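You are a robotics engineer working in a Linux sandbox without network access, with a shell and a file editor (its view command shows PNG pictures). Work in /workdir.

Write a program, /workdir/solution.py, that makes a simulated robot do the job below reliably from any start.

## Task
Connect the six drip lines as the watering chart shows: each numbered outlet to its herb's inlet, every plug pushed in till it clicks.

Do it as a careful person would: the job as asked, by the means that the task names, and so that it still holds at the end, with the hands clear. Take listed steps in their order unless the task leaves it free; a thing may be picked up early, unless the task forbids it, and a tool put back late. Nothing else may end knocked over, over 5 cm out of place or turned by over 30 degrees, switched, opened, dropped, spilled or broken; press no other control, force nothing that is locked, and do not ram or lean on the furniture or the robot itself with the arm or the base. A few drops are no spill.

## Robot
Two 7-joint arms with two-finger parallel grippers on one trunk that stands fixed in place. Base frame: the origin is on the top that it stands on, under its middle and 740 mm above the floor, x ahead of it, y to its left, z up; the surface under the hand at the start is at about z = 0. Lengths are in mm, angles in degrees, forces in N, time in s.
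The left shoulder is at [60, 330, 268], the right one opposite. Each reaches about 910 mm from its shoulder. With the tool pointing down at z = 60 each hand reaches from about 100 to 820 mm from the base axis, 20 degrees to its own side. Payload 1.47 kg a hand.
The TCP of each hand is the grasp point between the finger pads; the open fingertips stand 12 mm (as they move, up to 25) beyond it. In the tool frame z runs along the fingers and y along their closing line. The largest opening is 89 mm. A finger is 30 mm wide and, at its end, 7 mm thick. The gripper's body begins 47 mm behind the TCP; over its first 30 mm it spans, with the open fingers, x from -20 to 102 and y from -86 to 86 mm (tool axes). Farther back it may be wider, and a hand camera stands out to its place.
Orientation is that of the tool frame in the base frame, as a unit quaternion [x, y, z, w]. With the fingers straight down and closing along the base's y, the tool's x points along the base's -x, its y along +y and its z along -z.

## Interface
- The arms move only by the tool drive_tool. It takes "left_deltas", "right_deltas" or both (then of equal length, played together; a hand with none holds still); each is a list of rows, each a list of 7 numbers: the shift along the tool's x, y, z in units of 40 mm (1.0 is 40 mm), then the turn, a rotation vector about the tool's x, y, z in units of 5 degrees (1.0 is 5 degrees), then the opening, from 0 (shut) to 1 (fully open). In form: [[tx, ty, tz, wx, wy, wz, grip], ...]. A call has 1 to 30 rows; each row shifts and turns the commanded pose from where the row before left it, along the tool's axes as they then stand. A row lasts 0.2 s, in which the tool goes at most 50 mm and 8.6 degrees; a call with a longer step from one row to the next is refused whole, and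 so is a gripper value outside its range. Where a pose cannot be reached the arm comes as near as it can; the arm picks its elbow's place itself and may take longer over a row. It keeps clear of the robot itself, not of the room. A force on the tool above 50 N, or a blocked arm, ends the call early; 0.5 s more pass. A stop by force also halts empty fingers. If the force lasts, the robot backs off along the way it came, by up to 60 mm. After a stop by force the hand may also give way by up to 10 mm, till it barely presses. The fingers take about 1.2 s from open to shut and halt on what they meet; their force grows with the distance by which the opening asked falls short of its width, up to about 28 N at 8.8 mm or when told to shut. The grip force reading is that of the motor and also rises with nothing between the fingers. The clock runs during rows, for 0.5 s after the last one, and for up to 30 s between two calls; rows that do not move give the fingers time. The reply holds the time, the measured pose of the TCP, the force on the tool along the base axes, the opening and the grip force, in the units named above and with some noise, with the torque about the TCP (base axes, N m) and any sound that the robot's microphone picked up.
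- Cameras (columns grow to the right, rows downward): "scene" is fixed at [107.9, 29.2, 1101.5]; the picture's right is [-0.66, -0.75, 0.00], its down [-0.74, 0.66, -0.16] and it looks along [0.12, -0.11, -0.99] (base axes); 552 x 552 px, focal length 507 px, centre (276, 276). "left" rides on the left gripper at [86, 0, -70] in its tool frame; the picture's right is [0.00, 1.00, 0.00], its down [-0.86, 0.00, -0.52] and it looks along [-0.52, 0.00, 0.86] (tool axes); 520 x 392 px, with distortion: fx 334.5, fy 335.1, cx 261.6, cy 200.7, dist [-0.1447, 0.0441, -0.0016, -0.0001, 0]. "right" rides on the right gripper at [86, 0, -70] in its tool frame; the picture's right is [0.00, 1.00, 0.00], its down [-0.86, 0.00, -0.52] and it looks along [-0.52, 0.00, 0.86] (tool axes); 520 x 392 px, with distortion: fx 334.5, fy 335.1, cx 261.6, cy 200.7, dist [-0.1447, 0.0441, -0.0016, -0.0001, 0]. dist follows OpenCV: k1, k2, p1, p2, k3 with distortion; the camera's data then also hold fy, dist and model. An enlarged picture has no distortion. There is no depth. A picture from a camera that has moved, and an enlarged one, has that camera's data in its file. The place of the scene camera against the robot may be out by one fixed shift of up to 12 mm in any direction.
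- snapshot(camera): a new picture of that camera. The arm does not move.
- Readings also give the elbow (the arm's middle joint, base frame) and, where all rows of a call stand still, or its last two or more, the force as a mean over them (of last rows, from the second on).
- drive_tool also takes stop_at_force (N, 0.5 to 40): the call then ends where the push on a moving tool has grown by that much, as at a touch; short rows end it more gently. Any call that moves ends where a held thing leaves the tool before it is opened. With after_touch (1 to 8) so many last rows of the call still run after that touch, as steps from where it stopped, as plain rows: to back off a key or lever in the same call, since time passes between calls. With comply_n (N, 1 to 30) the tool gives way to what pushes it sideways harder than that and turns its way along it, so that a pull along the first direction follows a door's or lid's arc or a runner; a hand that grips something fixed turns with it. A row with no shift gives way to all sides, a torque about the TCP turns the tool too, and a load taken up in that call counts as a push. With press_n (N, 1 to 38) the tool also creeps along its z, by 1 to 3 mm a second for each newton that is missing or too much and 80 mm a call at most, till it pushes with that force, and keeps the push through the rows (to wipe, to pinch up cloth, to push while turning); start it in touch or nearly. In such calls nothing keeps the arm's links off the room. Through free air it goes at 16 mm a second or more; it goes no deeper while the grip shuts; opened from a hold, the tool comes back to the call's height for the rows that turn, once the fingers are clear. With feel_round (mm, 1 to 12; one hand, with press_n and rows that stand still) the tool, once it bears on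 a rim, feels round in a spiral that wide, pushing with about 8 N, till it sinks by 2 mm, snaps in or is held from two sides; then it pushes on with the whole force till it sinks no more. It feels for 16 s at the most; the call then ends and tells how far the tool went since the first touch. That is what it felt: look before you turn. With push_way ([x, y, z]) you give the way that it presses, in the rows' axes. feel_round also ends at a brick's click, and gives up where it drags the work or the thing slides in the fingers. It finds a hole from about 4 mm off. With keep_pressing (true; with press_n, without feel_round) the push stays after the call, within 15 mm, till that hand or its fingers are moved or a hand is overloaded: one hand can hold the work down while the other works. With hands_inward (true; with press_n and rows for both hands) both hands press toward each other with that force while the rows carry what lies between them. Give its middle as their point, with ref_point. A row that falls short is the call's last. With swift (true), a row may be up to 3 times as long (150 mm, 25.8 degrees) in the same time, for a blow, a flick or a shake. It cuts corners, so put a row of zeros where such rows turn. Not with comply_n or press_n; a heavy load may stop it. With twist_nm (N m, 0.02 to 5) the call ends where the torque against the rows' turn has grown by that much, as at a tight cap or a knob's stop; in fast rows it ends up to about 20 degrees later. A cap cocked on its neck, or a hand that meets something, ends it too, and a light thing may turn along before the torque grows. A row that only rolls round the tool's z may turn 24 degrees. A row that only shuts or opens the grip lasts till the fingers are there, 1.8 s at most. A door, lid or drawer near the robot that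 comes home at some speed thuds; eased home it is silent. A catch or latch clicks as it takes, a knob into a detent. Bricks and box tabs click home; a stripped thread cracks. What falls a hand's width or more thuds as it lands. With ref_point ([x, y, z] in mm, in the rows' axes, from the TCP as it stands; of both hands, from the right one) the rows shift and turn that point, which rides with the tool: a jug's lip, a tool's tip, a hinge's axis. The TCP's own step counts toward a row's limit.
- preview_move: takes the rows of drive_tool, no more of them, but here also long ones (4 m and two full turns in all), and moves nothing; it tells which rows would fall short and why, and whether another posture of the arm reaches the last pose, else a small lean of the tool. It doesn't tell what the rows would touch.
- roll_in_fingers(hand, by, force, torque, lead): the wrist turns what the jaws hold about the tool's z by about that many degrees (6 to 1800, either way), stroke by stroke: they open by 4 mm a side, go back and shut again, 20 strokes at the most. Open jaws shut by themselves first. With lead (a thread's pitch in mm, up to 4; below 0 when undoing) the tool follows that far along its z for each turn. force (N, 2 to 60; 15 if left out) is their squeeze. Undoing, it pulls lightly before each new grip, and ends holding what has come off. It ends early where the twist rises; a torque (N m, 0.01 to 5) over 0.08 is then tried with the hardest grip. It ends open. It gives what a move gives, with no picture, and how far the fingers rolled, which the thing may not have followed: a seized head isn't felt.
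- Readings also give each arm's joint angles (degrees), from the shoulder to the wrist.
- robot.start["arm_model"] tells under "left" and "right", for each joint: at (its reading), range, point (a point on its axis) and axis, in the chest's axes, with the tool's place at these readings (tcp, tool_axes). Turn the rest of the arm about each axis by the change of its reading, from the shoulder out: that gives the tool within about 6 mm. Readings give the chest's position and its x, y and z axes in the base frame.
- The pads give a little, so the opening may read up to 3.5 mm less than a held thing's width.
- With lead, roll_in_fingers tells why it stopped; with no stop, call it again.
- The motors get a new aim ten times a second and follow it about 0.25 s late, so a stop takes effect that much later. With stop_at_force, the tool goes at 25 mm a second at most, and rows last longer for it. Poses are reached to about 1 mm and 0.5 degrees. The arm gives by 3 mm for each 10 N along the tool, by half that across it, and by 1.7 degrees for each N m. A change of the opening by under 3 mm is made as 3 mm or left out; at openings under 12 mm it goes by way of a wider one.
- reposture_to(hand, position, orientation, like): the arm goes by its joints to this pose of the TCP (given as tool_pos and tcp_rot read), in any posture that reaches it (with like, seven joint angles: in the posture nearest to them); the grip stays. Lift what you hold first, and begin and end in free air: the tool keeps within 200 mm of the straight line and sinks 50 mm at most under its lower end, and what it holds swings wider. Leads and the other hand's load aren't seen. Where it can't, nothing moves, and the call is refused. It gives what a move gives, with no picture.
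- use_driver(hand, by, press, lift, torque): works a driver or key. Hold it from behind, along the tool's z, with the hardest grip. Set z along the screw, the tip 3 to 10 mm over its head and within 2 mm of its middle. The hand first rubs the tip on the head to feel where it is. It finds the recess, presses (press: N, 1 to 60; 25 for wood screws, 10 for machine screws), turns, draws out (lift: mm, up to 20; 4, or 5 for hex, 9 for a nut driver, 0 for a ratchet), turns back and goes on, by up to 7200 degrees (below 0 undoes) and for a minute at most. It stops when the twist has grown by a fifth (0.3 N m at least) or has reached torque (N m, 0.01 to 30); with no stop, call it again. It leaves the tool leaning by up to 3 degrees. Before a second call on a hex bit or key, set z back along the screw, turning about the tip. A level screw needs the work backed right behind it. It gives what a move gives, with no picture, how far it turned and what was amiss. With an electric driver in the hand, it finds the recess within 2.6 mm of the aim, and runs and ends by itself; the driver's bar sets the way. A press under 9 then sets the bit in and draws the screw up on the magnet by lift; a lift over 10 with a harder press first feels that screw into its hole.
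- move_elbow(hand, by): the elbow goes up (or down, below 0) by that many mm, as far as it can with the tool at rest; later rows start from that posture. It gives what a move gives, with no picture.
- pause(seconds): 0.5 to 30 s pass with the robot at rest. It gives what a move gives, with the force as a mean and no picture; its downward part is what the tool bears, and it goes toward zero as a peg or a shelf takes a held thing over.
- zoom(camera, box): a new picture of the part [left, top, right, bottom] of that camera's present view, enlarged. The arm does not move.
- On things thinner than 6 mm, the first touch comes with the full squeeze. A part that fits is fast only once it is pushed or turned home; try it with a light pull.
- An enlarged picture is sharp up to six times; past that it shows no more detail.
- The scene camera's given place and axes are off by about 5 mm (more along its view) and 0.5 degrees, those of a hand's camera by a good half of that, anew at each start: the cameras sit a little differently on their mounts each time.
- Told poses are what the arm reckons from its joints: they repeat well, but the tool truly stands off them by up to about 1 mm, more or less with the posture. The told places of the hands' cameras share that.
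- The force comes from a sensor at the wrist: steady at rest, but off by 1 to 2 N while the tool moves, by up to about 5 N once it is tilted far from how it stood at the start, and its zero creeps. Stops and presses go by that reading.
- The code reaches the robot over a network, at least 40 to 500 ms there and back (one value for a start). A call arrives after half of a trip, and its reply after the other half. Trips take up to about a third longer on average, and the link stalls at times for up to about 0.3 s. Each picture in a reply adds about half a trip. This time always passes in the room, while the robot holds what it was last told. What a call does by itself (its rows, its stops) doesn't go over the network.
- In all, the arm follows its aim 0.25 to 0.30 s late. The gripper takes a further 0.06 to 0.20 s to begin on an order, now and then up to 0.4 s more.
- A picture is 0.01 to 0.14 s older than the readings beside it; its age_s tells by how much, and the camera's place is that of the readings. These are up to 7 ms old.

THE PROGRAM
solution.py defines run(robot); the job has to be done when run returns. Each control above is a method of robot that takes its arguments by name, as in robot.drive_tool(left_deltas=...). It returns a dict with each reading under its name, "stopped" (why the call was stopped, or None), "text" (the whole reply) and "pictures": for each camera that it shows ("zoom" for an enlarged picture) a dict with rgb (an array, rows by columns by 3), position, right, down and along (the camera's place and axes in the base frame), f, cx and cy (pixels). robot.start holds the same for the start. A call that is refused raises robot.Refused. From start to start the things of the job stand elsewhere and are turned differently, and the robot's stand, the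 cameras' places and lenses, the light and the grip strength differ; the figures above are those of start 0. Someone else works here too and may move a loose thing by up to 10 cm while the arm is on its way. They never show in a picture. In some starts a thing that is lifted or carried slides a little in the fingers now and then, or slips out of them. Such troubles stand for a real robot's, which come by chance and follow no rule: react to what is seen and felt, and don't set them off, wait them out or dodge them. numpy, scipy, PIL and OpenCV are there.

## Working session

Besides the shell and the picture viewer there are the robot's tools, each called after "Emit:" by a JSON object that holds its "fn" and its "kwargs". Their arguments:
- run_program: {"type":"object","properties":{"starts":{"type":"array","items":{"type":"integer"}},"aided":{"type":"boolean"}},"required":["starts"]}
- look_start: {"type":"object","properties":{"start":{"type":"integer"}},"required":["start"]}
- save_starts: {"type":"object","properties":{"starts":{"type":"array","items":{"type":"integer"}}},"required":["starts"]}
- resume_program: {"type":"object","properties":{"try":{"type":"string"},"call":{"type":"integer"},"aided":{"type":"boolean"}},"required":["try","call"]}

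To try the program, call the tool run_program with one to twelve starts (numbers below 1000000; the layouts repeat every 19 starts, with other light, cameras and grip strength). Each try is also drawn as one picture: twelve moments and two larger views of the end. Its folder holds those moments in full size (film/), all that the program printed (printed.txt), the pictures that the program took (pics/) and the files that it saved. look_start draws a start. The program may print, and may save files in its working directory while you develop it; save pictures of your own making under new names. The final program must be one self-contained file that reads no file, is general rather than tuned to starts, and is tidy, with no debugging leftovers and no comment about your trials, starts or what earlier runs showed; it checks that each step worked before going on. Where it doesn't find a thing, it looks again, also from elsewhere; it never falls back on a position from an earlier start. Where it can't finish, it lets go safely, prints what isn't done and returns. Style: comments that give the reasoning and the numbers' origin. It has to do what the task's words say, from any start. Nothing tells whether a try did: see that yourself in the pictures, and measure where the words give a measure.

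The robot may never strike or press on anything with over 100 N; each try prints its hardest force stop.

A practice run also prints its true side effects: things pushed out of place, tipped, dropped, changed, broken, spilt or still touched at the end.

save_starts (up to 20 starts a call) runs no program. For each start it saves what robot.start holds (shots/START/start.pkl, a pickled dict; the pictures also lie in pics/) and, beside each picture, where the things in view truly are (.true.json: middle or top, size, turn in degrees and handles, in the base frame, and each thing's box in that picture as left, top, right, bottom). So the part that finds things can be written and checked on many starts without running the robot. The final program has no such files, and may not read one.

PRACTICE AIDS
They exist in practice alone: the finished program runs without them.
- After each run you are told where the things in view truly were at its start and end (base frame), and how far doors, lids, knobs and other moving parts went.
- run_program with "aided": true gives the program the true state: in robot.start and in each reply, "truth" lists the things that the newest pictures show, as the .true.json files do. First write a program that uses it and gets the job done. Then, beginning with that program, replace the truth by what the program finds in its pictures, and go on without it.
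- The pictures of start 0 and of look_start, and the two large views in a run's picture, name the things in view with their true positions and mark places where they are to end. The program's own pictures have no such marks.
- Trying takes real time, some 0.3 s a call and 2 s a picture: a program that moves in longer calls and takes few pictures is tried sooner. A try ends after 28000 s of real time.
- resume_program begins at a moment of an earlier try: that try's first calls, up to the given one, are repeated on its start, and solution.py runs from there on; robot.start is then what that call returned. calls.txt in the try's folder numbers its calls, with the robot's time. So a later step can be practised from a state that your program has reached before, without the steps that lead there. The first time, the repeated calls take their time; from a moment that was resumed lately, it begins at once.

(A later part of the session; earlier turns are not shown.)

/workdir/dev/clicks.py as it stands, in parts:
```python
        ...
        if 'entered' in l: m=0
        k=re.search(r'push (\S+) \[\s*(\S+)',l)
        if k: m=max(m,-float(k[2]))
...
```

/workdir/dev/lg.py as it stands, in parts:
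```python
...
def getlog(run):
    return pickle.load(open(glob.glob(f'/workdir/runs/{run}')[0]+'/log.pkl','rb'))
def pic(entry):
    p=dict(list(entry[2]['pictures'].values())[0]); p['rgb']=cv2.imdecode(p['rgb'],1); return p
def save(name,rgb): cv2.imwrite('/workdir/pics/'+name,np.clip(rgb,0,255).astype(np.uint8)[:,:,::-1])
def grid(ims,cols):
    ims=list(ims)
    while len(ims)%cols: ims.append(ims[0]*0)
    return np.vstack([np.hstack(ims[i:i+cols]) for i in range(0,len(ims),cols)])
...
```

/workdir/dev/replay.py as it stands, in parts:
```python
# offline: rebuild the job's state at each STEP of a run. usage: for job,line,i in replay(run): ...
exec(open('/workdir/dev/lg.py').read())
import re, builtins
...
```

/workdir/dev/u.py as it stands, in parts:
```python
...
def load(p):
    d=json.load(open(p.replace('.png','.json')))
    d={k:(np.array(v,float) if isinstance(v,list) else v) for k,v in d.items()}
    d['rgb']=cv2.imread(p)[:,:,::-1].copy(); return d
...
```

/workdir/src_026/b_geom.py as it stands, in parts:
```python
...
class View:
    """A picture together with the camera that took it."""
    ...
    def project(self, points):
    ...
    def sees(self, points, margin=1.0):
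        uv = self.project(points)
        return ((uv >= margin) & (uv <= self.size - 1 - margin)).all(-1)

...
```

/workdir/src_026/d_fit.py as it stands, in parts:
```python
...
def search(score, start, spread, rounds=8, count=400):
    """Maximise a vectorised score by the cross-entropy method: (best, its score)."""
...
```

Emit:
{"fn": "run_program", "kwargs": {"starts": [99,100,101,102,103,104,105,106,107,108,109,110]}}

```text
start 99: the program ran to its end; ended at 1136 s after 617 calls; force stops 0; side effects: none; picture: runs/027_start99/film.png
truly, at the start (base frame, mm): red drip line middle [216.0, -59.0, 5.0]; red plug middle [205.0, 247.0, 9.0], turned -96.0 degrees; red plug middle [227.0, -366.0, 9.0], turned -44.0 degrees; blue drip line middle [231.0, 23.0, 5.0]; blue plug middle [223.0, 330.0, 9.0], turned -132.0 degrees; blue plug middle [239.0, -284.0, 9.0], turned -96.0 degrees; yellow drip line middle [268.0, -1.0, 5.0]; yellow plug middle [265.0, 306.0, 9.0], turned -40.0 degrees; yellow plug middle [271.0, -309.0, 9.0], turned -113.0 degrees; green drip line middle [304.0, 25.0, 5.0]; green plug middle [304.0, 332.0, 9.0], turned -70.0 degrees; green plug middle [304.0, -282.0, 9.0], turned -65.0 degrees; orange drip line middle [328.0, -39.0, 5.0]; orange plug middle [325.0, 268.0, 9.0], turned -40.0 degrees; orange plug middle [331.0, -346.0, 9.0], turned -113.0 degrees; white drip line middle [367.0, -1.0, 5.0]
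truly, at the end (base frame, mm): red drip line middle [321.0, 161.0, 23.0]; red plug middle [427.0, 380.0, 42.0], turned -87.0 degrees; red plug middle [428.0, 8.0, 43.0], turned 71.0 degrees; blue drip line middle [296.0, 137.0, 20.0]; blue plug middle [428.0, 280.0, 42.0], turned 90.0 degrees; blue plug middle [428.0, 80.0, 42.0], turned 36.0 degrees; yellow drip line middle [280.0, -170.0, 17.0]; yellow plug middle [427.0, -99.0, 42.0], turned 106.0 degrees; yellow plug middle [427.0, -300.0, 41.0], turned 177.0 degrees; green drip line middle [361.0, -150.0, 26.0]; green plug middle [428.0, -28.0, 42.0], turned 15.0 degrees; green plug middle [427.0, -399.0, 42.0], turned -94.0 degrees; orange drip line middle [331.0, -13.0, 21.0]; orange plug middle [427.0, 179.0, 42.0], turned -83.0 degrees; orange plug middle [427.0, -65.0, 42.0], turned 169.0 degrees; white drip line middle [318.0, -66.0, 17.0]
All six lines are connected as the chart shows.

start 100: the program ran to its end; ended at 1298 s after 687 calls; force stops 0; side effects: none; picture: runs/027_start100/film.png
truly, at the start (base frame, mm): red drip line middle [217.0, -195.0, 5.0]; red plug middle [217.0, 112.0, 9.0], turned -110.0 degrees; red plug middle [217.0, -502.0, 9.0], turned -45.0 degrees; blue drip line middle [240.0, -123.0, 5.0]; blue plug middle [238.0, 184.0, 9.0], turned -125.0 degrees; blue plug middle [243.0, -430.0, 9.0], turned -108.0 degrees; yellow drip line middle [256.0, -190.0, 5.0]; yellow plug middle [260.0, 117.0, 9.0], turned -38.0 degrees; yellow plug middle [252.0, -497.0, 9.0], turned -112.0 degrees; green drip line middle [298.0, -182.0, 5.0]; green plug middle [301.0, 125.0, 9.0], turned -81.0 degrees; green plug middle [294.0, -489.0, 9.0], turned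 -74.0 degrees; orange drip line middle [338.0, -194.0, 5.0]; orange plug middle [341.0, 113.0, 9.0], turned 63.0 degrees; orange plug middle [343.0, -501.0, 9.0], turned 94.0 degrees; white drip line middle [363.0, -126.0, 5.0]
truly, at the end (base frame, mm): red drip line middle [298.0, -317.0, 16.0]; red plug middle [424.0, -250.0, 43.0], turned -95.0 degrees; red plug middle [427.0, -450.0, 42.0], turned 126.0 degrees; blue drip line middle [310.0, -342.0, 19.0]; blue plug middle [427.0, -178.0, 42.0], turned 174.0 degrees; blue plug middle [428.0, -550.0, 42.0], turned 137.0 degrees; yellow drip line middle [279.0, 2.0, 19.0]; yellow plug middle [427.0, 130.0, 41.0], turned 10.0 degrees; yellow plug middle [428.0, -70.0, 42.0], turned 93.0 degrees; green drip line middle [353.0, -15.0, 22.0]; green plug middle [428.0, 229.0, 41.0], turned 89.0 degrees; green plug middle [428.0, -142.0, 42.0], turned 90.0 degrees; orange drip line middle [351.0, -161.0, 27.0]; orange plug middle [427.0, 29.0, 42.0], turned -87.0 degrees; orange plug middle [427.0, -215.0, 41.0], turned 143.0 degrees; white drip line middle [366.0, -186.0, 28.0]
Trying again: the fingers fit nowhere round the white line.
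Trying again: the fingers came down on a plug.
Trying again: the fingers do not fit round the white line.
All six lines are connected as the chart shows.

start 101: the program ran to its end; ended at 1525 s after 831 calls; force stops 0; side effects: none; picture: runs/027_start101/film.png
truly, at the start (base frame, mm): red drip line middle [205.0, 5.0, 5.0]; red plug middle [205.0, 312.0, 9.0], turned -113.0 degrees; red plug middle [205.0, -302.0, 9.0], turned -46.0 degrees; blue drip line middle [228.0, 92.0, 5.0]; blue plug middle [236.0, 399.0, 9.0], turned -141.0 degrees; blue plug middle [220.0, -215.0, 9.0], turned -97.0 degrees; yellow drip line middle [266.0, -12.0, 5.0]; yellow plug middle [279.0, 295.0, 9.0], turned -43.0 degrees; yellow plug middle [254.0, -319.0, 9.0], turned -112.0 degrees; green drip line middle [301.0, 66.0, 5.0]; green plug middle [306.0, 373.0, 9.0], turned -77.0 degrees; green plug middle [296.0, -241.0, 9.0], turned -79.0 degrees; orange drip line middle [330.0, -5.0, 5.0]; orange plug middle [321.0, 302.0, 9.0], turned -39.0 degrees; orange plug middle [340.0, -312.0, 9.0], turned -108.0 degrees; white drip line middle [359.0, 62.0, 5.0]
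truly, at the end (base frame, mm): red drip line middle [302.0, 186.0, 23.0]; red plug middle [428.0, 330.0, 42.0], turned 88.0 degrees; red plug middle [428.0, 129.0, 42.0], turned 92.0 degrees; blue drip line middle [311.0, -83.0, 21.0]; blue plug middle [427.0, -49.0, 42.0], turned 129.0 degrees; blue plug middle [428.0, -250.0, 42.0], turned -153.0 degrees; yellow drip line middle [327.0, 198.0, 20.0]; yellow plug middle [428.0, 430.0, 42.0], turned -90.0 degrees; yellow plug middle [427.0, 57.0, 42.0], turned -74.0 degrees; green drip line middle [322.0, -121.0, 28.0]; green plug middle [427.0, 22.0, 41.0], turned -4.0 degrees; green plug middle [426.0, -350.0, 41.0], turned -174.0 degrees; orange drip line middle [342.0, 25.0, 21.0]; orange plug middle [428.0, 229.0, 42.0], turned -87.0 degrees; orange plug middle [428.0, -14.0, 42.0], turned 123.0 degrees; white drip line middle [362.0, -90.0, 24.0]
Trying again: the white plug sits badly in the fingers.
Trying again: the fingers missed the white plug.
Trying again: the fingers find no room at the red plug.
Trying again: the white plug sits badly in the fingers.
Trying again: the fingers find no room at the yellow plug.
All six lines are connected as the chart shows.

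start 102: the program ran to its end; ended at 1153 s after 672 calls; force stops 0; side effects: none; picture: runs/027_start102/film.png
truly, at the start (base frame, mm): red drip line middle [205.0, 20.0, 5.0]; red plug middle [203.0, 327.0, 9.0], turned -98.0 degrees; red plug middle [206.0, -287.0, 9.0], turned -46.0 degrees; blue drip line middle [219.0, 92.0, 5.0]; blue plug middle [215.0, 399.0, 9.0], turned -133.0 degrees; blue plug middle [222.0, -215.0, 9.0], turned -97.0 degrees; yellow drip line middle [260.0, 4.0, 5.0]; yellow plug middle [260.0, 311.0, 9.0], turned -41.0 degrees; yellow plug middle [260.0, -303.0, 9.0], turned -110.0 degrees; green drip line middle [278.0, 87.0, 5.0]; green plug middle [272.0, 394.0, 9.0], turned -75.0 degrees; green plug middle [285.0, -220.0, 9.0], turned -77.0 degrees; orange drip line middle [336.0, -6.0, 8.0]; orange plug middle [329.0, 299.0, 10.0], turned 5.0 degrees; orange plug middle [350.0, -312.0, 9.0], turned -168.0 degrees; white drip line middle [339.0, 53.0, 5.0]
truly, at the end (base frame, mm): red drip line middle [302.0, 226.0, 19.0]; red plug middle [428.0, 58.0, 42.0], turned -73.0 degrees; blue drip line middle [305.0, 169.0, 21.0]; blue plug middle [428.0, 330.0, 42.0], turned 90.0 degrees; blue plug middle [428.0, 130.0, 42.0], turned 49.0 degrees; yellow drip line middle [336.0, -111.0, 24.0]; yellow plug middle [428.0, 22.0, 42.0], turned 76.0 degrees; yellow plug middle [428.0, -350.0, 42.0], turned 150.0 degrees; green drip line middle [334.0, -63.0, 23.0]; green plug middle [428.0, -49.0, 42.0], turned 106.0 degrees; green plug middle [428.0, -249.0, 42.0], turned 100.0 degrees; orange drip line middle [312.0, 84.0, 23.0]; orange plug middle [428.0, 229.0, 42.0], turned -90.0 degrees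; orange plug middle [427.0, -14.0, 41.0], turned -90.0 degrees; white drip line middle [357.0, 1.0, 16.0]; white plug middle [428.0, 94.0, 42.0], turned 100.0 degrees
Looking again: some writing could not be made out.
All six lines are connected as the chart shows.

start 103: the program ran to its end; ended at 1188 s after 606 calls; force stops 0; side effects: none; picture: runs/027_start103/film.png
truly, at the start (base frame, mm): red drip line middle [213.0, -107.0, 5.0]; red plug middle [206.0, 200.0, 9.0], turned -104.0 degrees; red plug middle [219.0, -414.0, 9.0], turned -44.0 degrees; blue drip line middle [243.0, -25.0, 5.0]; blue plug middle [240.0, 282.0, 9.0], turned -136.0 degrees; blue plug middle [246.0, -333.0, 9.0], turned -100.0 degrees; yellow drip line middle [276.0, -93.0, 5.0]; yellow plug middle [278.0, 215.0, 9.0], turned -44.0 degrees; yellow plug middle [273.0, -400.0, 9.0], turned -112.0 degrees; green drip line middle [318.0, -14.0, 5.0]; green plug middle [319.0, 293.0, 9.0], turned -77.0 degrees; green plug middle [317.0, -321.0, 9.0], turned -78.0 degrees; orange drip line middle [332.0, -85.0, 5.0]; orange plug middle [334.0, 222.0, 9.0], turned -41.0 degrees; orange plug middle [330.0, -392.0, 9.0], turned -110.0 degrees; white drip line middle [370.0, -25.0, 5.0]
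truly, at the end (base frame, mm): red drip line middle [298.0, 71.0, 22.0]; red plug middle [428.0, 230.0, 42.0], turned 61.0 degrees; red plug middle [428.0, 30.0, 42.0], turned 51.0 degrees; blue drip line middle [312.0, -175.0, 25.0]; blue plug middle [427.0, -150.0, 42.0], turned -152.0 degrees; blue plug middle [428.0, -350.0, 42.0], turned -92.0 degrees; yellow drip line middle [303.0, 141.0, 18.0]; yellow plug middle [428.0, 330.0, 42.0], turned -88.0 degrees; yellow plug middle [427.0, -42.0, 42.0], turned 30.0 degrees; green drip line middle [344.0, -208.0, 20.0]; green plug middle [428.0, -78.0, 42.0], turned -58.0 degrees; green plug middle [428.0, -449.0, 42.0], turned -92.0 degrees; orange drip line middle [322.0, -63.0, 27.0]; orange plug middle [426.0, 130.0, 42.0], turned -90.0 degrees; orange plug middle [427.0, -114.0, 42.0], turned 144.0 degrees; white drip line middle [347.0, -124.0, 17.0]
All six lines are connected as the chart shows.

start 104: the program ran to its end; ended at 911 s after 544 calls; force stops 0; side effects: none; picture: runs/027_start104/film.png
truly, at the start (base frame, mm): red drip line middle [212.0, -153.0, 5.0]; red plug middle [198.0, 154.0, 9.0], turned -108.0 degrees; red plug middle [215.0, -460.0, 9.0], turned -51.0 degrees; blue drip line middle [225.0, -76.0, 5.0]; blue plug middle [218.0, 231.0, 9.0], turned -132.0 degrees; blue plug middle [231.0, -383.0, 9.0], turned -94.0 degrees; yellow drip line middle [281.0, -139.0, 5.0]; yellow plug middle [285.0, 168.0, 9.0], turned -48.0 degrees; yellow plug middle [278.0, -446.0, 9.0], turned 165.0 degrees; green drip line middle [293.0, -66.0, 5.0]; green plug middle [295.0, 241.0, 9.0], turned -39.0 degrees; green plug middle [289.0, -373.0, 9.0], turned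 -18.0 degrees; orange drip line middle [321.0, -143.0, 5.0]; orange plug middle [323.0, 164.0, 9.0], turned -40.0 degrees; orange plug middle [319.0, -450.0, 9.0], turned -110.0 degrees; white drip line middle [368.0, -73.0, 5.0]
truly, at the end (base frame, mm): red drip line middle [285.0, 45.0, 21.0]; red plug middle [428.0, 180.0, 42.0], turned -72.0 degrees; red plug middle [427.0, -20.0, 42.0], turned -116.0 degrees; blue drip line middle [290.0, -260.0, 21.0]; blue plug middle [427.0, -200.0, 42.0], turned 115.0 degrees; blue plug middle [428.0, -400.0, 42.0], turned -97.0 degrees; yellow drip line middle [338.0, 38.0, 33.0]; yellow plug middle [427.0, 279.0, 42.0], turned 91.0 degrees; yellow plug middle [428.0, -92.0, 43.0], turned 50.0 degrees; green drip line middle [334.0, -260.0, 30.0]; green plug middle [428.0, -128.0, 42.0], turned 24.0 degrees; green plug middle [428.0, -500.0, 42.0], turned 88.0 degrees; orange drip line middle [307.0, -20.0, 26.0]; orange plug middle [428.0, 81.0, 42.0], turned -90.0 degrees; orange plug middle [427.0, -163.0, 41.0], turned 154.0 degrees; white drip line middle [337.0, -167.0, 18.0]
All six lines are connected as the chart shows.

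start 105: the program ran to its end; ended at 1136 s after 638 calls; force stops 0; side effects: none; picture: runs/027_start105/film.png
truly, at the start (base frame, mm): red drip line middle [208.0, -142.0, 5.0]; red plug middle [213.0, 165.0, 9.0], turned -99.0 degrees; red plug middle [203.0, -449.0, 9.0], turned -47.0 degrees; blue drip line middle [231.0, -68.0, 5.0]; blue plug middle [224.0, 239.0, 9.0], turned -132.0 degrees; blue plug middle [237.0, -375.0, 9.0], turned -96.0 degrees; yellow drip line middle [273.0, -160.0, 5.0]; yellow plug middle [271.0, 147.0, 9.0], turned -41.0 degrees; yellow plug middle [274.0, -467.0, 9.0], turned -109.0 degrees; green drip line middle [292.0, -84.0, 5.0]; green plug middle [292.0, 224.0, 9.0], turned -76.0 degrees; green plug middle [292.0, -391.0, 9.0], turned -78.0 degrees; orange drip line middle [328.0, -87.0, 5.0]; orange plug middle [330.0, 220.0, 9.0], turned -41.0 degrees; orange plug middle [327.0, -394.0, 9.0], turned -114.0 degrees; white drip line middle [370.0, -75.0, 5.0]
truly, at the end (base frame, mm): red drip line middle [320.0, 59.0, 22.0]; red plug middle [427.0, 279.0, 42.0], turned 89.0 degrees; red plug middle [428.0, -92.0, 43.0], turned 88.0 degrees; blue drip line middle [315.0, 10.0, 22.0]; blue plug middle [428.0, 179.0, 42.0], turned 92.0 degrees; blue plug middle [427.0, -21.0, 43.0], turned 65.0 degrees; yellow drip line middle [308.0, -98.0, 19.0]; yellow plug middle [428.0, 80.0, 42.0], turned -87.0 degrees; yellow plug middle [428.0, -164.0, 42.0], turned 119.0 degrees; green drip line middle [319.0, -229.0, 29.0]; green plug middle [428.0, -200.0, 42.0], turned 55.0 degrees; green plug middle [428.0, -401.0, 42.0], turned -73.0 degrees; orange drip line middle [378.0, -244.0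, 35.0]; orange plug middle [428.0, -128.0, 42.0], turned 91.0 degrees; orange plug middle [428.0, -499.0, 42.0], turned 88.0 degrees; white drip line middle [345.0, -167.0, 20.0]
Trying again: the fingers do not fit round the orange line.
Trying again: the fingers find no room at the orange plug.
All six lines are connected as the chart shows.

start 106: the program ran to its end; ended at 1051 s after 588 calls; force stops 0; side effects: none; picture: runs/027_start106/film.png
truly, at the start (base frame, mm): red drip line middle [205.0, 5.0, 5.0]; red plug middle [205.0, 312.0, 9.0], turned -107.0 degrees; red plug middle [205.0, -302.0, 9.0], turned -46.0 degrees; blue drip line middle [227.0, 83.0, 5.0]; blue plug middle [232.0, -224.0, 9.0], turned -95.0 degrees; yellow drip line middle [273.0, -1.0, 5.0]; yellow plug middle [262.0, 306.0, 9.0], turned -39.0 degrees; yellow plug middle [284.0, -308.0, 9.0], turned -108.0 degrees; green drip line middle [308.0, 87.0, 5.0]; green plug middle [313.0, 395.0, 9.0], turned -77.0 degrees; green plug middle [303.0, -220.0, 9.0], turned -79.0 degrees; orange drip line middle [347.0, -2.0, 5.0]; orange plug middle [350.0, -309.0, 9.0], turned -109.0 degrees; white drip line middle [364.0, 82.0, 5.0]; white plug middle [363.0, 389.0, 9.0], turned -76.0 degrees; white plug middle [366.0, -225.0, 9.0], turned -77.0 degrees
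truly, at the end (base frame, mm): red drip line middle [297.0, 190.0, 21.0]; blue drip line middle [283.0, -120.0, 18.0]; blue plug middle [427.0, -250.0, 41.0], turned 111.0 degrees; yellow drip line middle [317.0, 205.0, 21.0]; green drip line middle [364.0, -100.0, 26.0]; green plug middle [428.0, -349.0, 42.0], turned -93.0 degrees; orange drip line middle [340.0, 59.0, 21.0]; white drip line middle [312.0, 26.0, 15.0]; white plug middle [427.0, -150.0, 42.0], turned 175.0 degrees; centre rod middle [220.0, 734.0, 97.0], turned -90.0 degrees; seed cone middle [305.0, 724.0, 19.0], turned -90.0 degrees
All six lines are connected as the chart shows.

start 107: the program ran to its end; ended at 1583 s after 873 calls; force stops 1, the hardest at 52 N; side effects: none; picture: runs/027_start107/film.png
truly, at the start (base frame, mm): red drip line middle [217.0, -108.0, 5.0]; red plug middle [197.0, 198.0, 9.0], turned -105.0 degrees; red plug middle [232.0, -415.0, 9.0], turned -32.0 degrees; blue drip line middle [239.0, -3.0, 7.0]; blue plug middle [210.0, 300.0, 9.0], turned -123.0 degrees; blue plug middle [347.0, -280.0, 9.0], turned -50.0 degrees; yellow drip line middle [261.0, -69.0, 5.0]; yellow plug middle [251.0, 238.0, 9.0], turned -43.0 degrees; yellow plug middle [271.0, -376.0, 9.0], turned -103.0 degrees; green drip line middle [299.0, -23.0, 5.0]; green plug middle [295.0, 284.0, 9.0], turned -72.0 degrees; green plug middle [295.0, -330.0, 9.0], turned -74.0 degrees; orange drip line middle [323.0, -102.0, 5.0]; orange plug middle [342.0, 205.0, 9.0], turned -50.0 degrees; orange plug middle [304.0, -408.0, 9.0], turned -93.0 degrees; white drip line middle [367.0, -25.0, 5.0]
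truly, at the end (base frame, mm): red drip line middle [278.0, -247.0, 17.0]; red plug middle [428.0, -150.0, 42.0], turned -46.0 degrees; red plug middle [428.0, -350.0, 41.0], turned -167.0 degrees; blue drip line middle [281.0, 31.0, 19.0]; blue plug middle [427.0, 130.0, 42.0], turned 87.0 degrees; blue plug middle [428.0, -113.0, 41.0], turned -164.0 degrees; yellow drip line middle [288.0, 86.0, 28.0]; yellow plug middle [427.0, 230.0, 42.0], turned -90.0 degrees; yellow plug middle [427.0, 30.0, 42.0], turned 90.0 degrees; green drip line middle [336.0, -269.0, 24.0]; green plug middle [426.0, -78.0, 42.0], turned -111.0 degrees; green plug middle [426.0, -450.0, 43.0], turned -85.0 degrees; orange drip line middle [356.0, 85.0, 19.0]; orange plug middle [427.0, 329.0, 42.0], turned -86.0 degrees; orange plug middle [427.0, -42.0, 42.0], turned 122.0 degrees; white drip line middle [361.0, -107.0, 22.0]
Trying again: there is no free place on the mat.
Trying again: the right arm cannot take the yellow plug where it has to go.
Trying again: the fingers missed the green plug.
Trying again: the green plug does not show clearly.
Trying again: the fingers find no room at the orange plug.
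Trying again: stopped in row 3 (right hand): the force on the tool changed by as much as was asked; the commanded pose now lies on the row's line, as far along as the tool got.
Trying again: the green plug does not show clearly.
All six lines are connected as the chart shows.

start 108: the program ran to its end; ended at 1113 s after 643 calls; force stops 0; side effects: none; picture: runs/027_start108/film.png
truly, at the start (base frame, mm): red drip line middle [205.0, 5.0, 5.0]; red plug middle [205.0, 312.0, 9.0], turned -113.0 degrees; red plug middle [205.0, -302.0, 9.0], turned -46.0 degrees; blue drip line middle [257.0, 89.0, 5.0]; blue plug middle [266.0, 396.0, 9.0], turned -133.0 degrees; blue plug middle [248.0, -218.0, 9.0], turned -102.0 degrees; yellow drip line middle [278.0, -1.0, 5.0]; yellow plug middle [290.0, 305.0, 9.0], turned -50.0 degrees; yellow plug middle [283.0, -308.0, 9.0], turned -103.0 degrees; green drip line middle [318.0, 87.0, 5.0]; green plug middle [317.0, 394.0, 9.0], turned -59.0 degrees; green plug middle [319.0, -220.0, 9.0], turned -74.0 degrees; orange drip line middle [337.0, 9.0, 5.0]; orange plug middle [329.0, 316.0, 9.0], turned -40.0 degrees; orange plug middle [345.0, -298.0, 9.0], turned -111.0 degrees; white drip line middle [357.0, 83.0, 5.0]
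truly, at the end (base frame, mm): red drip line middle [276.0, 211.0, 17.0]; red plug middle [427.0, 330.0, 41.0], turned 0.0 degrees; red plug middle [427.0, 130.0, 42.0], turned -103.0 degrees; blue drip line middle [329.0, -62.0, 25.0]; blue plug middle [428.0, -49.0, 42.0], turned 89.0 degrees; blue plug middle [427.0, -249.0, 42.0], turned -135.0 degrees; yellow drip line middle [344.0, 182.0, 29.0]; yellow plug middle [427.0, 429.0, 42.0], turned 95.0 degrees; yellow plug middle [427.0, 57.0, 43.0], turned 58.0 degrees; green drip line middle [337.0, -110.0, 23.0]; green plug middle [428.0, 22.0, 41.0], turned 81.0 degrees; green plug middle [428.0, -349.0, 42.0], turned -92.0 degrees; orange drip line middle [312.0, 74.0, 21.0]; orange plug middle [428.0, 230.0, 42.0], turned -50.0 degrees; orange plug middle [428.0, -14.0, 42.0], turned 94.0 degrees; white drip line middle [311.0, 0.0, 26.0]
All six lines are connected as the chart shows.

start 109: the program ran to its end; ended at 1111 s after 566 calls; force stops 0; side effects: none; picture: runs/027_start109/film.png
truly, at the start (base frame, mm): red drip line middle [212.0, -94.0, 5.0]; red plug middle [205.0, 214.0, 9.0], turned -104.0 degrees; red plug middle [219.0, -401.0, 9.0], turned -41.0 degrees; blue drip line middle [232.0, -11.0, 5.0]; blue plug middle [242.0, 296.0, 9.0], turned -134.0 degrees; blue plug middle [225.0, -318.0, 9.0], turned -99.0 degrees; yellow drip line middle [270.0, -108.0, 5.0]; yellow plug middle [263.0, 199.0, 9.0], turned -39.0 degrees; yellow plug middle [277.0, -415.0, 9.0], turned -114.0 degrees; green drip line middle [309.0, -18.0, 5.0]; green plug middle [301.0, 289.0, 9.0], turned -79.0 degrees; green plug middle [317.0, -325.0, 9.0], turned -72.0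 degrees; orange drip line middle [333.0, -109.0, 5.0]; orange plug middle [328.0, 198.0, 9.0], turned -41.0 degrees; orange plug middle [337.0, -416.0, 9.0], turned -112.0 degrees; white drip line middle [362.0, -37.0, 5.0]
truly, at the end (base frame, mm): red drip line middle [276.0, 149.0, 19.0]; red plug middle [428.0, 230.0, 42.0], turned 145.0 degrees; red plug middle [427.0, 30.0, 42.0], turned -177.0 degrees; blue drip line middle [322.0, -193.0, 25.0]; blue plug middle [428.0, -149.0, 42.0], turned 57.0 degrees; blue plug middle [427.0, -350.0, 41.0], turned 86.0 degrees; yellow drip line middle [357.0, 80.0, 29.0]; yellow plug middle [428.0, 329.0, 42.0], turned -88.0 degrees; yellow plug middle [428.0, -42.0, 42.0], turned 12.0 degrees; green drip line middle [349.0, -204.0, 27.0]; green plug middle [428.0, -78.0, 42.0], turned 9.0 degrees; green plug middle [428.0, -450.0, 42.0], turned -92.0 degrees; orange drip line middle [347.0, -54.0, 15.0]; orange plug middle [428.0, 130.0, 42.0], turned 90.0 degrees; orange plug middle [427.0, -114.0, 42.0], turned 94.0 degrees; white drip line middle [357.0, -130.0, 19.0]
All six lines are connected as the chart shows.

start 110: the program ran to its end; ended at 1157 s after 612 calls; force stops 0; side effects: none; picture: runs/027_start110/film.png
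truly, at the start (base frame, mm): red drip line middle [205.0, 24.0, 5.0]; red plug middle [205.0, -284.0, 9.0], turned 87.0 degrees; blue drip line middle [238.0, 75.0, 5.0]; blue plug middle [238.0, 382.0, 9.0], turned -136.0 degrees; blue plug middle [238.0, -232.0, 9.0], turned -38.0 degrees; yellow drip line middle [279.0, -12.0, 5.0]; yellow plug middle [270.0, 294.0, 9.0], turned -43.0 degrees; yellow plug middle [300.0, -318.0, 9.0], turned -75.0 degrees; green drip line middle [291.0, 51.0, 7.0]; green plug middle [298.0, 355.0, 9.0], turned -69.0 degrees; green plug middle [206.0, -234.0, 17.0], turned 116.0 degrees; orange drip line middle [347.0, -5.0, 5.0]; orange plug middle [334.0, 302.0, 9.0], turned 67.0 degrees; orange plug middle [362.0, -312.0, 9.0], turned -90.0 degrees; white drip line middle [359.0, 67.0, 7.0]; white plug middle [366.0, 374.0, 9.0], turned -143.0 degrees
truly, at the end (base frame, mm): red drip line middle [275.0, 220.0, 18.0]; red plug middle [428.0, 330.0, 42.0], turned 30.0 degrees; red plug middle [428.0, 130.0, 42.0], turned -118.0 degrees; blue drip line middle [288.0, -123.0, 23.0]; blue plug middle [427.0, -50.0, 42.0], turned 178.0 degrees; blue plug middle [428.0, -250.0, 42.0], turned -91.0 degrees; yellow drip line middle [333.0, 194.0, 23.0]; yellow plug middle [428.0, 429.0, 42.0], turned 93.0 degrees; yellow plug middle [427.0, 58.0, 43.0], turned 48.0 degrees; green drip line middle [315.0, -129.0, 20.0]; green plug middle [427.0, 23.0, 41.0], turned 23.0 degrees; green plug middle [428.0, -350.0, 42.0], turned -90.0 degrees; orange drip line middle [358.0, 41.0, 21.0]; orange plug middle [427.0, 231.0, 42.0], turned -92.0 degrees; orange plug middle [428.0, -14.0, 42.0], turned 105.0 degrees; white drip line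 middle [329.0, 38.0, 21.0]
All six lines are connected as the chart shows.
```

```bash
cd /workdir && cp solution.py /workdir/solution_027.py && rm -rf src_027 && cp -r src src_027 && ls runs/027_start100 && ls runs/027_start100/pics | tail -12 && head -5 runs/027_start100/calls.txt && tail -22 runs/027_start100/calls.txt | cut -c1-220; grep -n -i "force" runs/027_start107/calls.txt | grep -v "as much as" | head | cut -c1-300
```

```text
calls.txt
film
film.png
pics
printed.txt
solution.py
715_zoom.json
715_zoom.png
734_zoom.json
734_zoom.png
736_zoom.json
736_zoom.png
738_zoom.json
738_zoom.png
742_zoom.json
742_zoom.png
744_zoom.json
744_zoom.png
1 0.2 s snapshot
2 0.6 s snapshot
3 2.6 s drive_tool
4 3.9 s drive_tool
5 8.2 s drive_tool
666 1253.7 s drive_tool
667 1255.0 s drive_tool
668 1256.2 s drive_tool
669 1257.5 s drive_tool
670 1258.8 s drive_tool
671 1260.1 s drive_tool
672 1261.5 s drive_tool
673 1262.6 s drive_tool
674 1263.7 s drive_tool
675 1265.4 s drive_tool
676 1267.0 s drive_tool
677 1267.3 s zoom
678 1271.7 s drive_tool
679 1272.0 s zoom
680 1276.6 s drive_tool
681 1276.9 s zoom
682 1283.4 s drive_tool
683 1288.3 s drive_tool
684 1288.6 s zoom
685 1292.4 s drive_tool
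686 1292.7 s zoom
687 1298.3 s drive_tool
```

View /workdir/runs/027_start100/film.png

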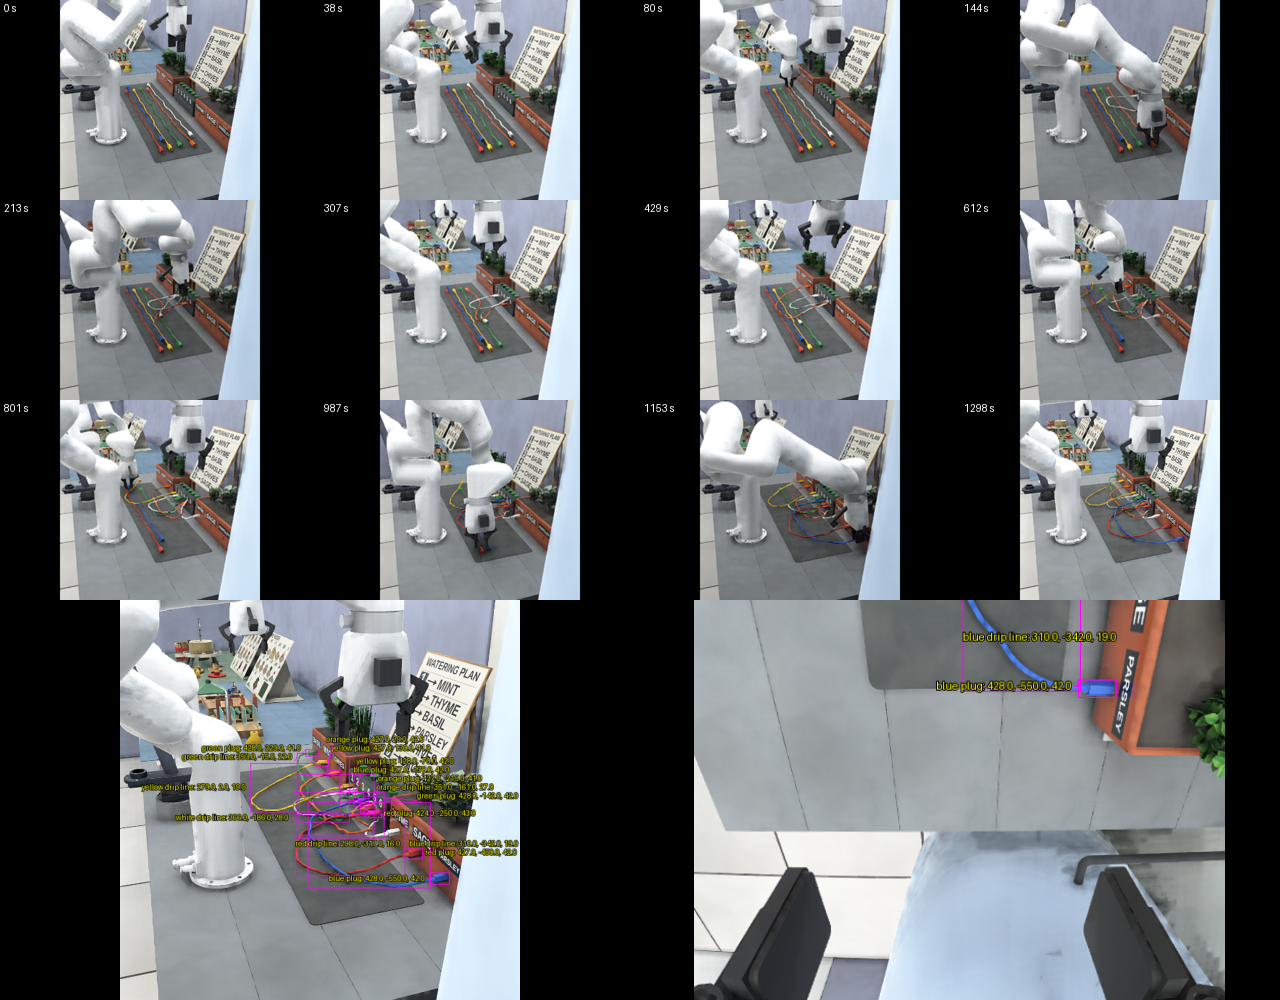

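```bash
cd /workdir && cat > dev/near.py <<'E'
# dev/near.py RUN x y z [maxdist] [half] : crops round a point from all pictures of an unrecorded run that see it from near by
exec(open('/workdir/dev/lg.py').read())
import json
run=sys.argv[1]; P=np.array(sys.argv[2:5],float); D=float(sys.argv[5]) if len(sys.argv)>5 else 260; H=float(sys.argv[6]) if len(sys.argv)>6 else 30
ims=[]
for f in sorted(glob.glob(f'/workdir/runs/{run}/pics/*_zoom.json'),key=lambda f:int(os.path.basename(f).split('_')[0])):
    d=json.load(open(f)); d=d.get('camera',d) if isinstance(d.get('camera'),dict) else d
    d['rgb']=cv2.imread(f[:-4]+'png')[:,:,::-1]; v=View(d); r=np.linalg.norm(P-v.eye)
    if r<D and v.sees(P,20):
        u=v.project(P); s=H*v.focal[0]/r/160
        im=cv2.warpAffine(v.rgb,np.array([[s,0,u[0]-160*s],[0,s,u[1]-160*s]]),(320,320),flags=cv2.WARP_INVERSE_MAP|cv2.INTER_CUBIC)
        im=np.ascontiguousarray(im[::-1,::-1]); cv2.putText(im,os.path.basename(f)[:-10],(3,14),0,0.5,(255,0,255),1); ims.append(im)
print(len(ims)); save('a.png',grid(ims[-12:],4))
E
head -c 600 runs/027_start100/pics/742_zoom.json; python3 dev/near.py 027_start100 432 -250 42
```

```text
{"position": [287.4, -214.0, 217.1], "right": [0.004, 1.0, -0.0018], "down": [0.7864, -0.0021, 0.6177], "along": [0.6177, -0.0039, -0.7864], "f": 780.7, "cx": 260.1, "cy": 187.3, "age_s": 0.043}7
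```

View /workdir/pics/a.png

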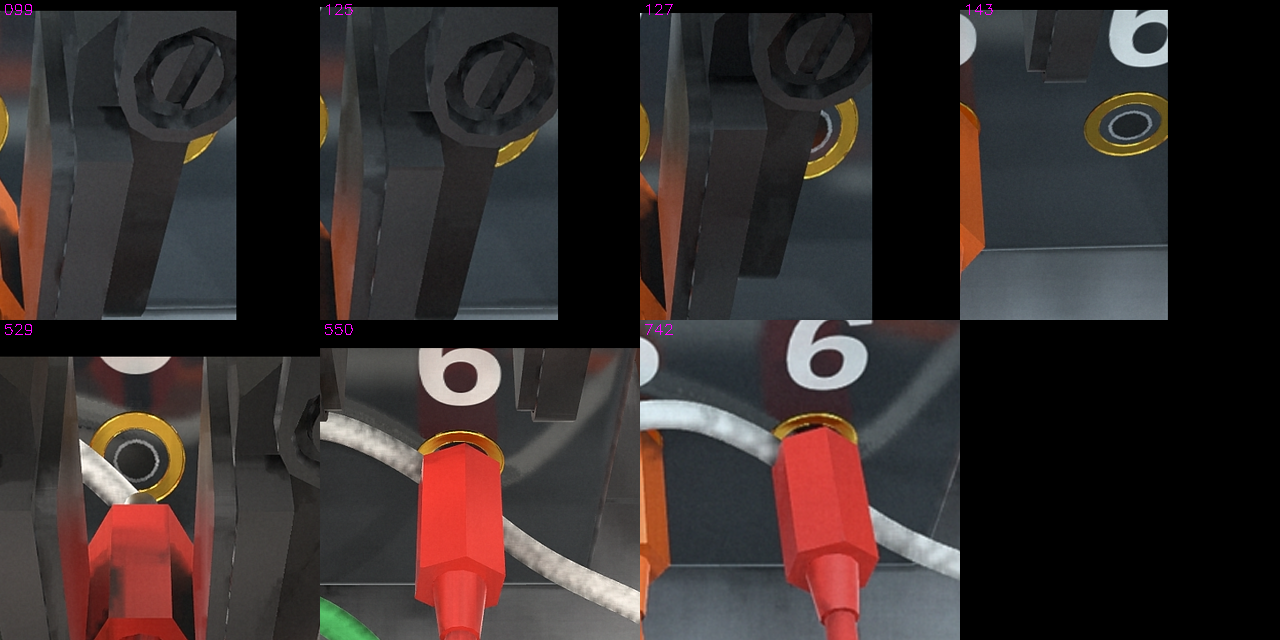

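```bash
cd /workdir && cat > dev/seats.py <<'E'
# history of the true pose of each seated plug
exec(open('/workdir/dev/lg.py').read())
for run in sys.argv[1:]:
    L=getlog(run); H={}
    for i,(n,k,r) in enumerate(L):
        for t in r.get('truth',[]):
            if t['name'].endswith('plug') and t['centre'][0]>421 and abs(t['centre'][2]-42)<3:
                key=(t['name'],round(t['centre'][1]/18)); h=H.setdefault(key,[]); v=(*map(int,t['centre']),t.get('turn',t.get('yaw')),t.get('tilt'))
                if not h or h[-1][1]!=v: h.append((i,v))
    print(run)
    for k,h in H.items(): print(' ',k[0][:3],' '.join('%d:%s'%(i,','.join('%g'%x for x in v if x is not None)) for i,v in h)[:230])
print(t)
E
python3 dev/seats.py 026_start18 026_start2; grep -B14 -A3 "heard snap" runs/021_start7/printed.txt | grep -c . ; cat > /tmp/q.py <<'E'
exec(open('/workdir/dev/lg.py').read())
for run in sorted(glob.glob('/workdir/runs/0[12][169]_start*')):
    try: L=getlog(os.path.basename(run))
    except Exception: continue
    for i,(n,k,r) in enumerate(L):
        if 'snap' in str(r.get('heard')):
            h='left' if 'left_deltas' in k else 'right'; y=r[h+'_tool_pos'][1]
            for j in range(i,min(i+12,len(L))):
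                T=[t for t in L[j][2].get('truth',[]) if t['name'].endswith('plug') and abs(t['centre'][1]-y)<8 and t['centre'][2]>35] if L[j][0]=='zoom' else []
                if T:
                    if T[0]['centre'][0]<427: print(os.path.basename(run),i,T[0]['name'],T[0]['centre'],T[0].get('tilt'),r[h+'_ft_force'])
                    break
E
python3 /tmp/q.py
```

```text
026_start18
  whi 54:422,-107,41,4,92 55:423,-107,41,7,92 56:423,-107,41,-19,92 57:424,-107,41,-13,92 58:427,-107,41,-1,92 59:427,-107,42,-14,92 61:427,-107,42,-15,91 81:427,-106,42,-16,91 84:427,-106,42,-17,91 184:427,-106,42,-18,91 189:427,-106,4
  ora 87:422,-214,42,-137,90 89:423,-214,42,-108,90 90:426,-214,42,-121,90 91:428,-214,42,-121,90 92:428,-214,42,-131,91 93:428,-214,42,-133,91 94:428,-214,42,-150,91 95:428,-214,42,-176,90 111:428,-214,42,169,90 112:428,-214,42,159,90 
  gre 159:422,-178,42,-170,90 160:423,-178,42,144,90 161:424,-178,42,152,89 162:427,-178,42,113,90 163:427,-178,42,-97,90 164:427,-178,42,-133,90 182:427,-178,42,-150,90 184:427,-178,42,-178,90 185:427,-178,42,175,90 187:427,-178,42,173
  yel 191:422,-142,42,45,90 192:422,-142,42,72,90 193:423,-142,42,-29,90 194:424,-142,42,-9,90 195:428,-142,42,-118,90 196:428,-142,42,-136,90 197:428,-142,42,-142,91 198:428,-142,42,-148,91 199:428,-142,42,-28,90 215:428,-142,42,-27,90
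  blu 248:422,-250,42,62,90 249:422,-250,42,93,90 250:422,-250,42,-123,90 251:423,-250,42,30,90 252:423,-250,42,69,90 253:424,-250,42,22,90 254:424,-250,42,-73,90 255:428,-250,42,-47,90 256:428,-250,42,-52,90 257:428,-250,42,-43,90 258:
  red 293:422,-70,42,-14,90 294:422,-70,42,7,90 295:423,-70,42,-44,89 296:424,-70,42,-3,89 297:428,-70,42,-114,90 298:428,-70,42,-150,91 299:428,-70,42,-146,91 329:428,-70,42,-145,91 363:428,-70,42,-140,90 383:428,-70,42,-139,90 447:428
  ora 353:422,30,42,-90,90 354:422,30,42,-90,89 355:423,30,42,-89,89 356:424,30,42,-90,89 357:428,30,42,-90,89 375:428,30,42,-90,90 527:428,30,42,-90,91
  red 466:422,130,42,97,90 467:422,130,42,-98,90 468:423,130,42,155,90 469:423,130,42,135,90 470:427,130,42,-60,90 471:428,130,42,-136,90 472:428,130,42,-149,89 491:428,130,42,-148,89 492:428,130,42,-144,89 493:428,130,42,-143,89 497:42
  blu 500:422,-450,42,111,90 501:422,-450,42,-123,90 502:423,-450,42,78,90 503:426,-450,42,-25,90 504:428,-450,42,-96,90 505:428,-450,42,175,91 506:428,-450,42,177,91 507:428,-450,42,179,91 508:428,-450,42,170,90 530:428,-450,42,171,90 
  gre 536:423,-550,42,-91,90 537:424,-550,42,-91,90 538:427,-550,42,-91,90
  gre 541:427,-549,42,-92,91
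  yel 684:422,230,42,175,89 685:422,230,42,155,89 686:423,230,42,160,89 687:424,230,42,-166,89 688:426,230,42,-170,90 689:426,230,42,-92,90 690:426,230,42,-51,90 691:426,230,42,-65,90
026_start2
  ora 49:422,-14,42,-4,90 50:422,-14,42,77,90 51:423,-14,42,-12,90 52:423,-14,42,77,90 53:424,-14,41,-180,91 54:428,-14,42,-164,92 55:428,-14,42,-160,92 56:428,-14,42,-164,92 57:428,-14,42,-163,92 74:428,-14,42,-162,91 76:428,-14,42,-15
  ora 105:422,229,43,-91,88 106:423,229,43,-92,88 107:424,229,43,-91,89 108:426,229,43,-91,88 109:428,229,43,-91,88 110:428,230,43,-92,88 111:428,229,42,-90,89 112:428,230,43,-91,88 133:428,230,43,-92,88
  gre 141:422,94,42,-82,90 142:422,94,42,-114,90 143:423,94,42,-123,90 144:426,94,42,-101,90 145:428,94,42,-101,90 146:428,94,42,-85,90 167:428,94,42,-84,90 168:428,94,42,-78,90 206:428,94,42,-77,90 207:428,94,42,-76,90 232:428,94,42,-7
  gre 241:422,-151,40,-177,95 243:423,-151,40,-179,95 244:423,-151,40,-178,95 246:423,-151,40,-177,95 251:424,-151,40,-177,94 252:424,-151,41,-172,94 253:423,-151,41,-171,94 254:424,-151,41,-170,94 312:422,-150,42,0,89 313:422,-150,42,3
  yel 353:422,58,42,-162,90 354:423,58,42,12,90 355:423,58,42,48,90 356:425,58,42,31,90 357:428,58,42,-48,90 358:428,58,42,-121,90 359:428,58,42,-98,90 360:428,58,42,-94,90 392:428,58,42,-88,90 393:428,58,42,-85,90 394:428,58,42,-84,90 
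  blu 398:422,-50,42,106,90 399:423,-50,42,115,90 400:424,-50,42,176,90 401:427,-50,42,127,90 402:427,-50,42,89,90 403:427,-50,42,122,90 426:427,-50,42,120,90 428:427,-50,42,119,90 429:427,-50,42,116,90 430:427,-50,42,115,90 431:427,-50
  red 527:422,130,42,-78,90 528:423,130,42,76,90 529:424,130,42,-23,90 530:425,130,42,69,90 531:428,130,42,76,90 532:428,130,42,-178,90 533:428,130,42,-169,90 611:428,130,42,-171,90 612:428,130,42,-176,90 616:428,130,42,-177,90 620:428,
  blu 566:423,-251,42,-89,90 567:423,-251,42,-88,90 568:426,-251,42,-88,90 569:428,-251,42,-89,91 570:428,-251,42,-90,91 649:428,-250,42,-89,90 692:428,-250,42,-90,90
  red 619:422,330,42,15,91 620:423,330,42,14,90 621:426,330,42,-23,90 622:427,330,42,1,91 623:428,330,42,-2,91 624:428,330,42,-3,91
  yel 700:422,430,41,-88,92 701:423,430,42,-89,91 702:423,430,41,-88,91 703:425,430,41,-88,92 704:428,430,41,-88,92 707:428,430,42,-88,92
{'name': 'white drip line', 'centre': [369.0, -99.0, 25.0], 'corners': [[376.0, 89.0, 41.0], [365.0, 91.0, 28.0], [384.0, -340.0, 39.0], [406.0, -349.0, 41.0]], 'top_z': 42.0}
208
021_start11 685 green plug [425.0, -349.0, 42.0] 91 [-38.8, 0.6, 0.7]
026_start18 688 yellow plug [426.0, 230.0, 42.0] 90 [-15.0, -0.6, -3.7]
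026_start3 75 orange plug [426.0, -214.0, 42.0] 90 [-13.3, 1.3, 0.5]
```

```bash
cd /workdir && cat > /tmp/q.py <<'E'
exec(open('/workdir/dev/lg.py').read())
import re
ims=[]
for run in sorted(glob.glob('/workdir/runs/0[12][169]_start*')):
    if os.path.basename(run)[:3] not in ('019','021','026'): continue
    L=None; m=0
    T=open(run+'/printed.txt').read().split('\n')
    for n,l in enumerate(T):
        if k:=re.match(r'\[(\d+)\] ring \[',l): ring=int(k[1])
        if 'entered' in l: m=0
        if k:=re.search(r'push (\S+) \[\s*(\S+)',l): m=max(m,-float(k[2]))
        if 'clicked' in l and m>24.5:
            L=L or getlog(os.path.basename(run)); i=int(re.match(r'\[(\d+)',l)[1])
            while L[i][0]!='zoom': i+=1
            for j in (ring,i):
                im=cv2.resize(np.ascontiguousarray(pic(L[j])['rgb'][::-1,::-1][:330,95:425]),(220,220)); cv2.putText(im,'%s %d %.0f%s'%(os.path.basename(run).replace('start',''),j,m,'' if 'True' in l else 'x'),(3,14),0,0.5,(255,0,255),1); ims.append(im)
print(len(ims)//2); save('a.png',grid(ims,6))
E
python3 /tmp/q.py
```

```text
18
```

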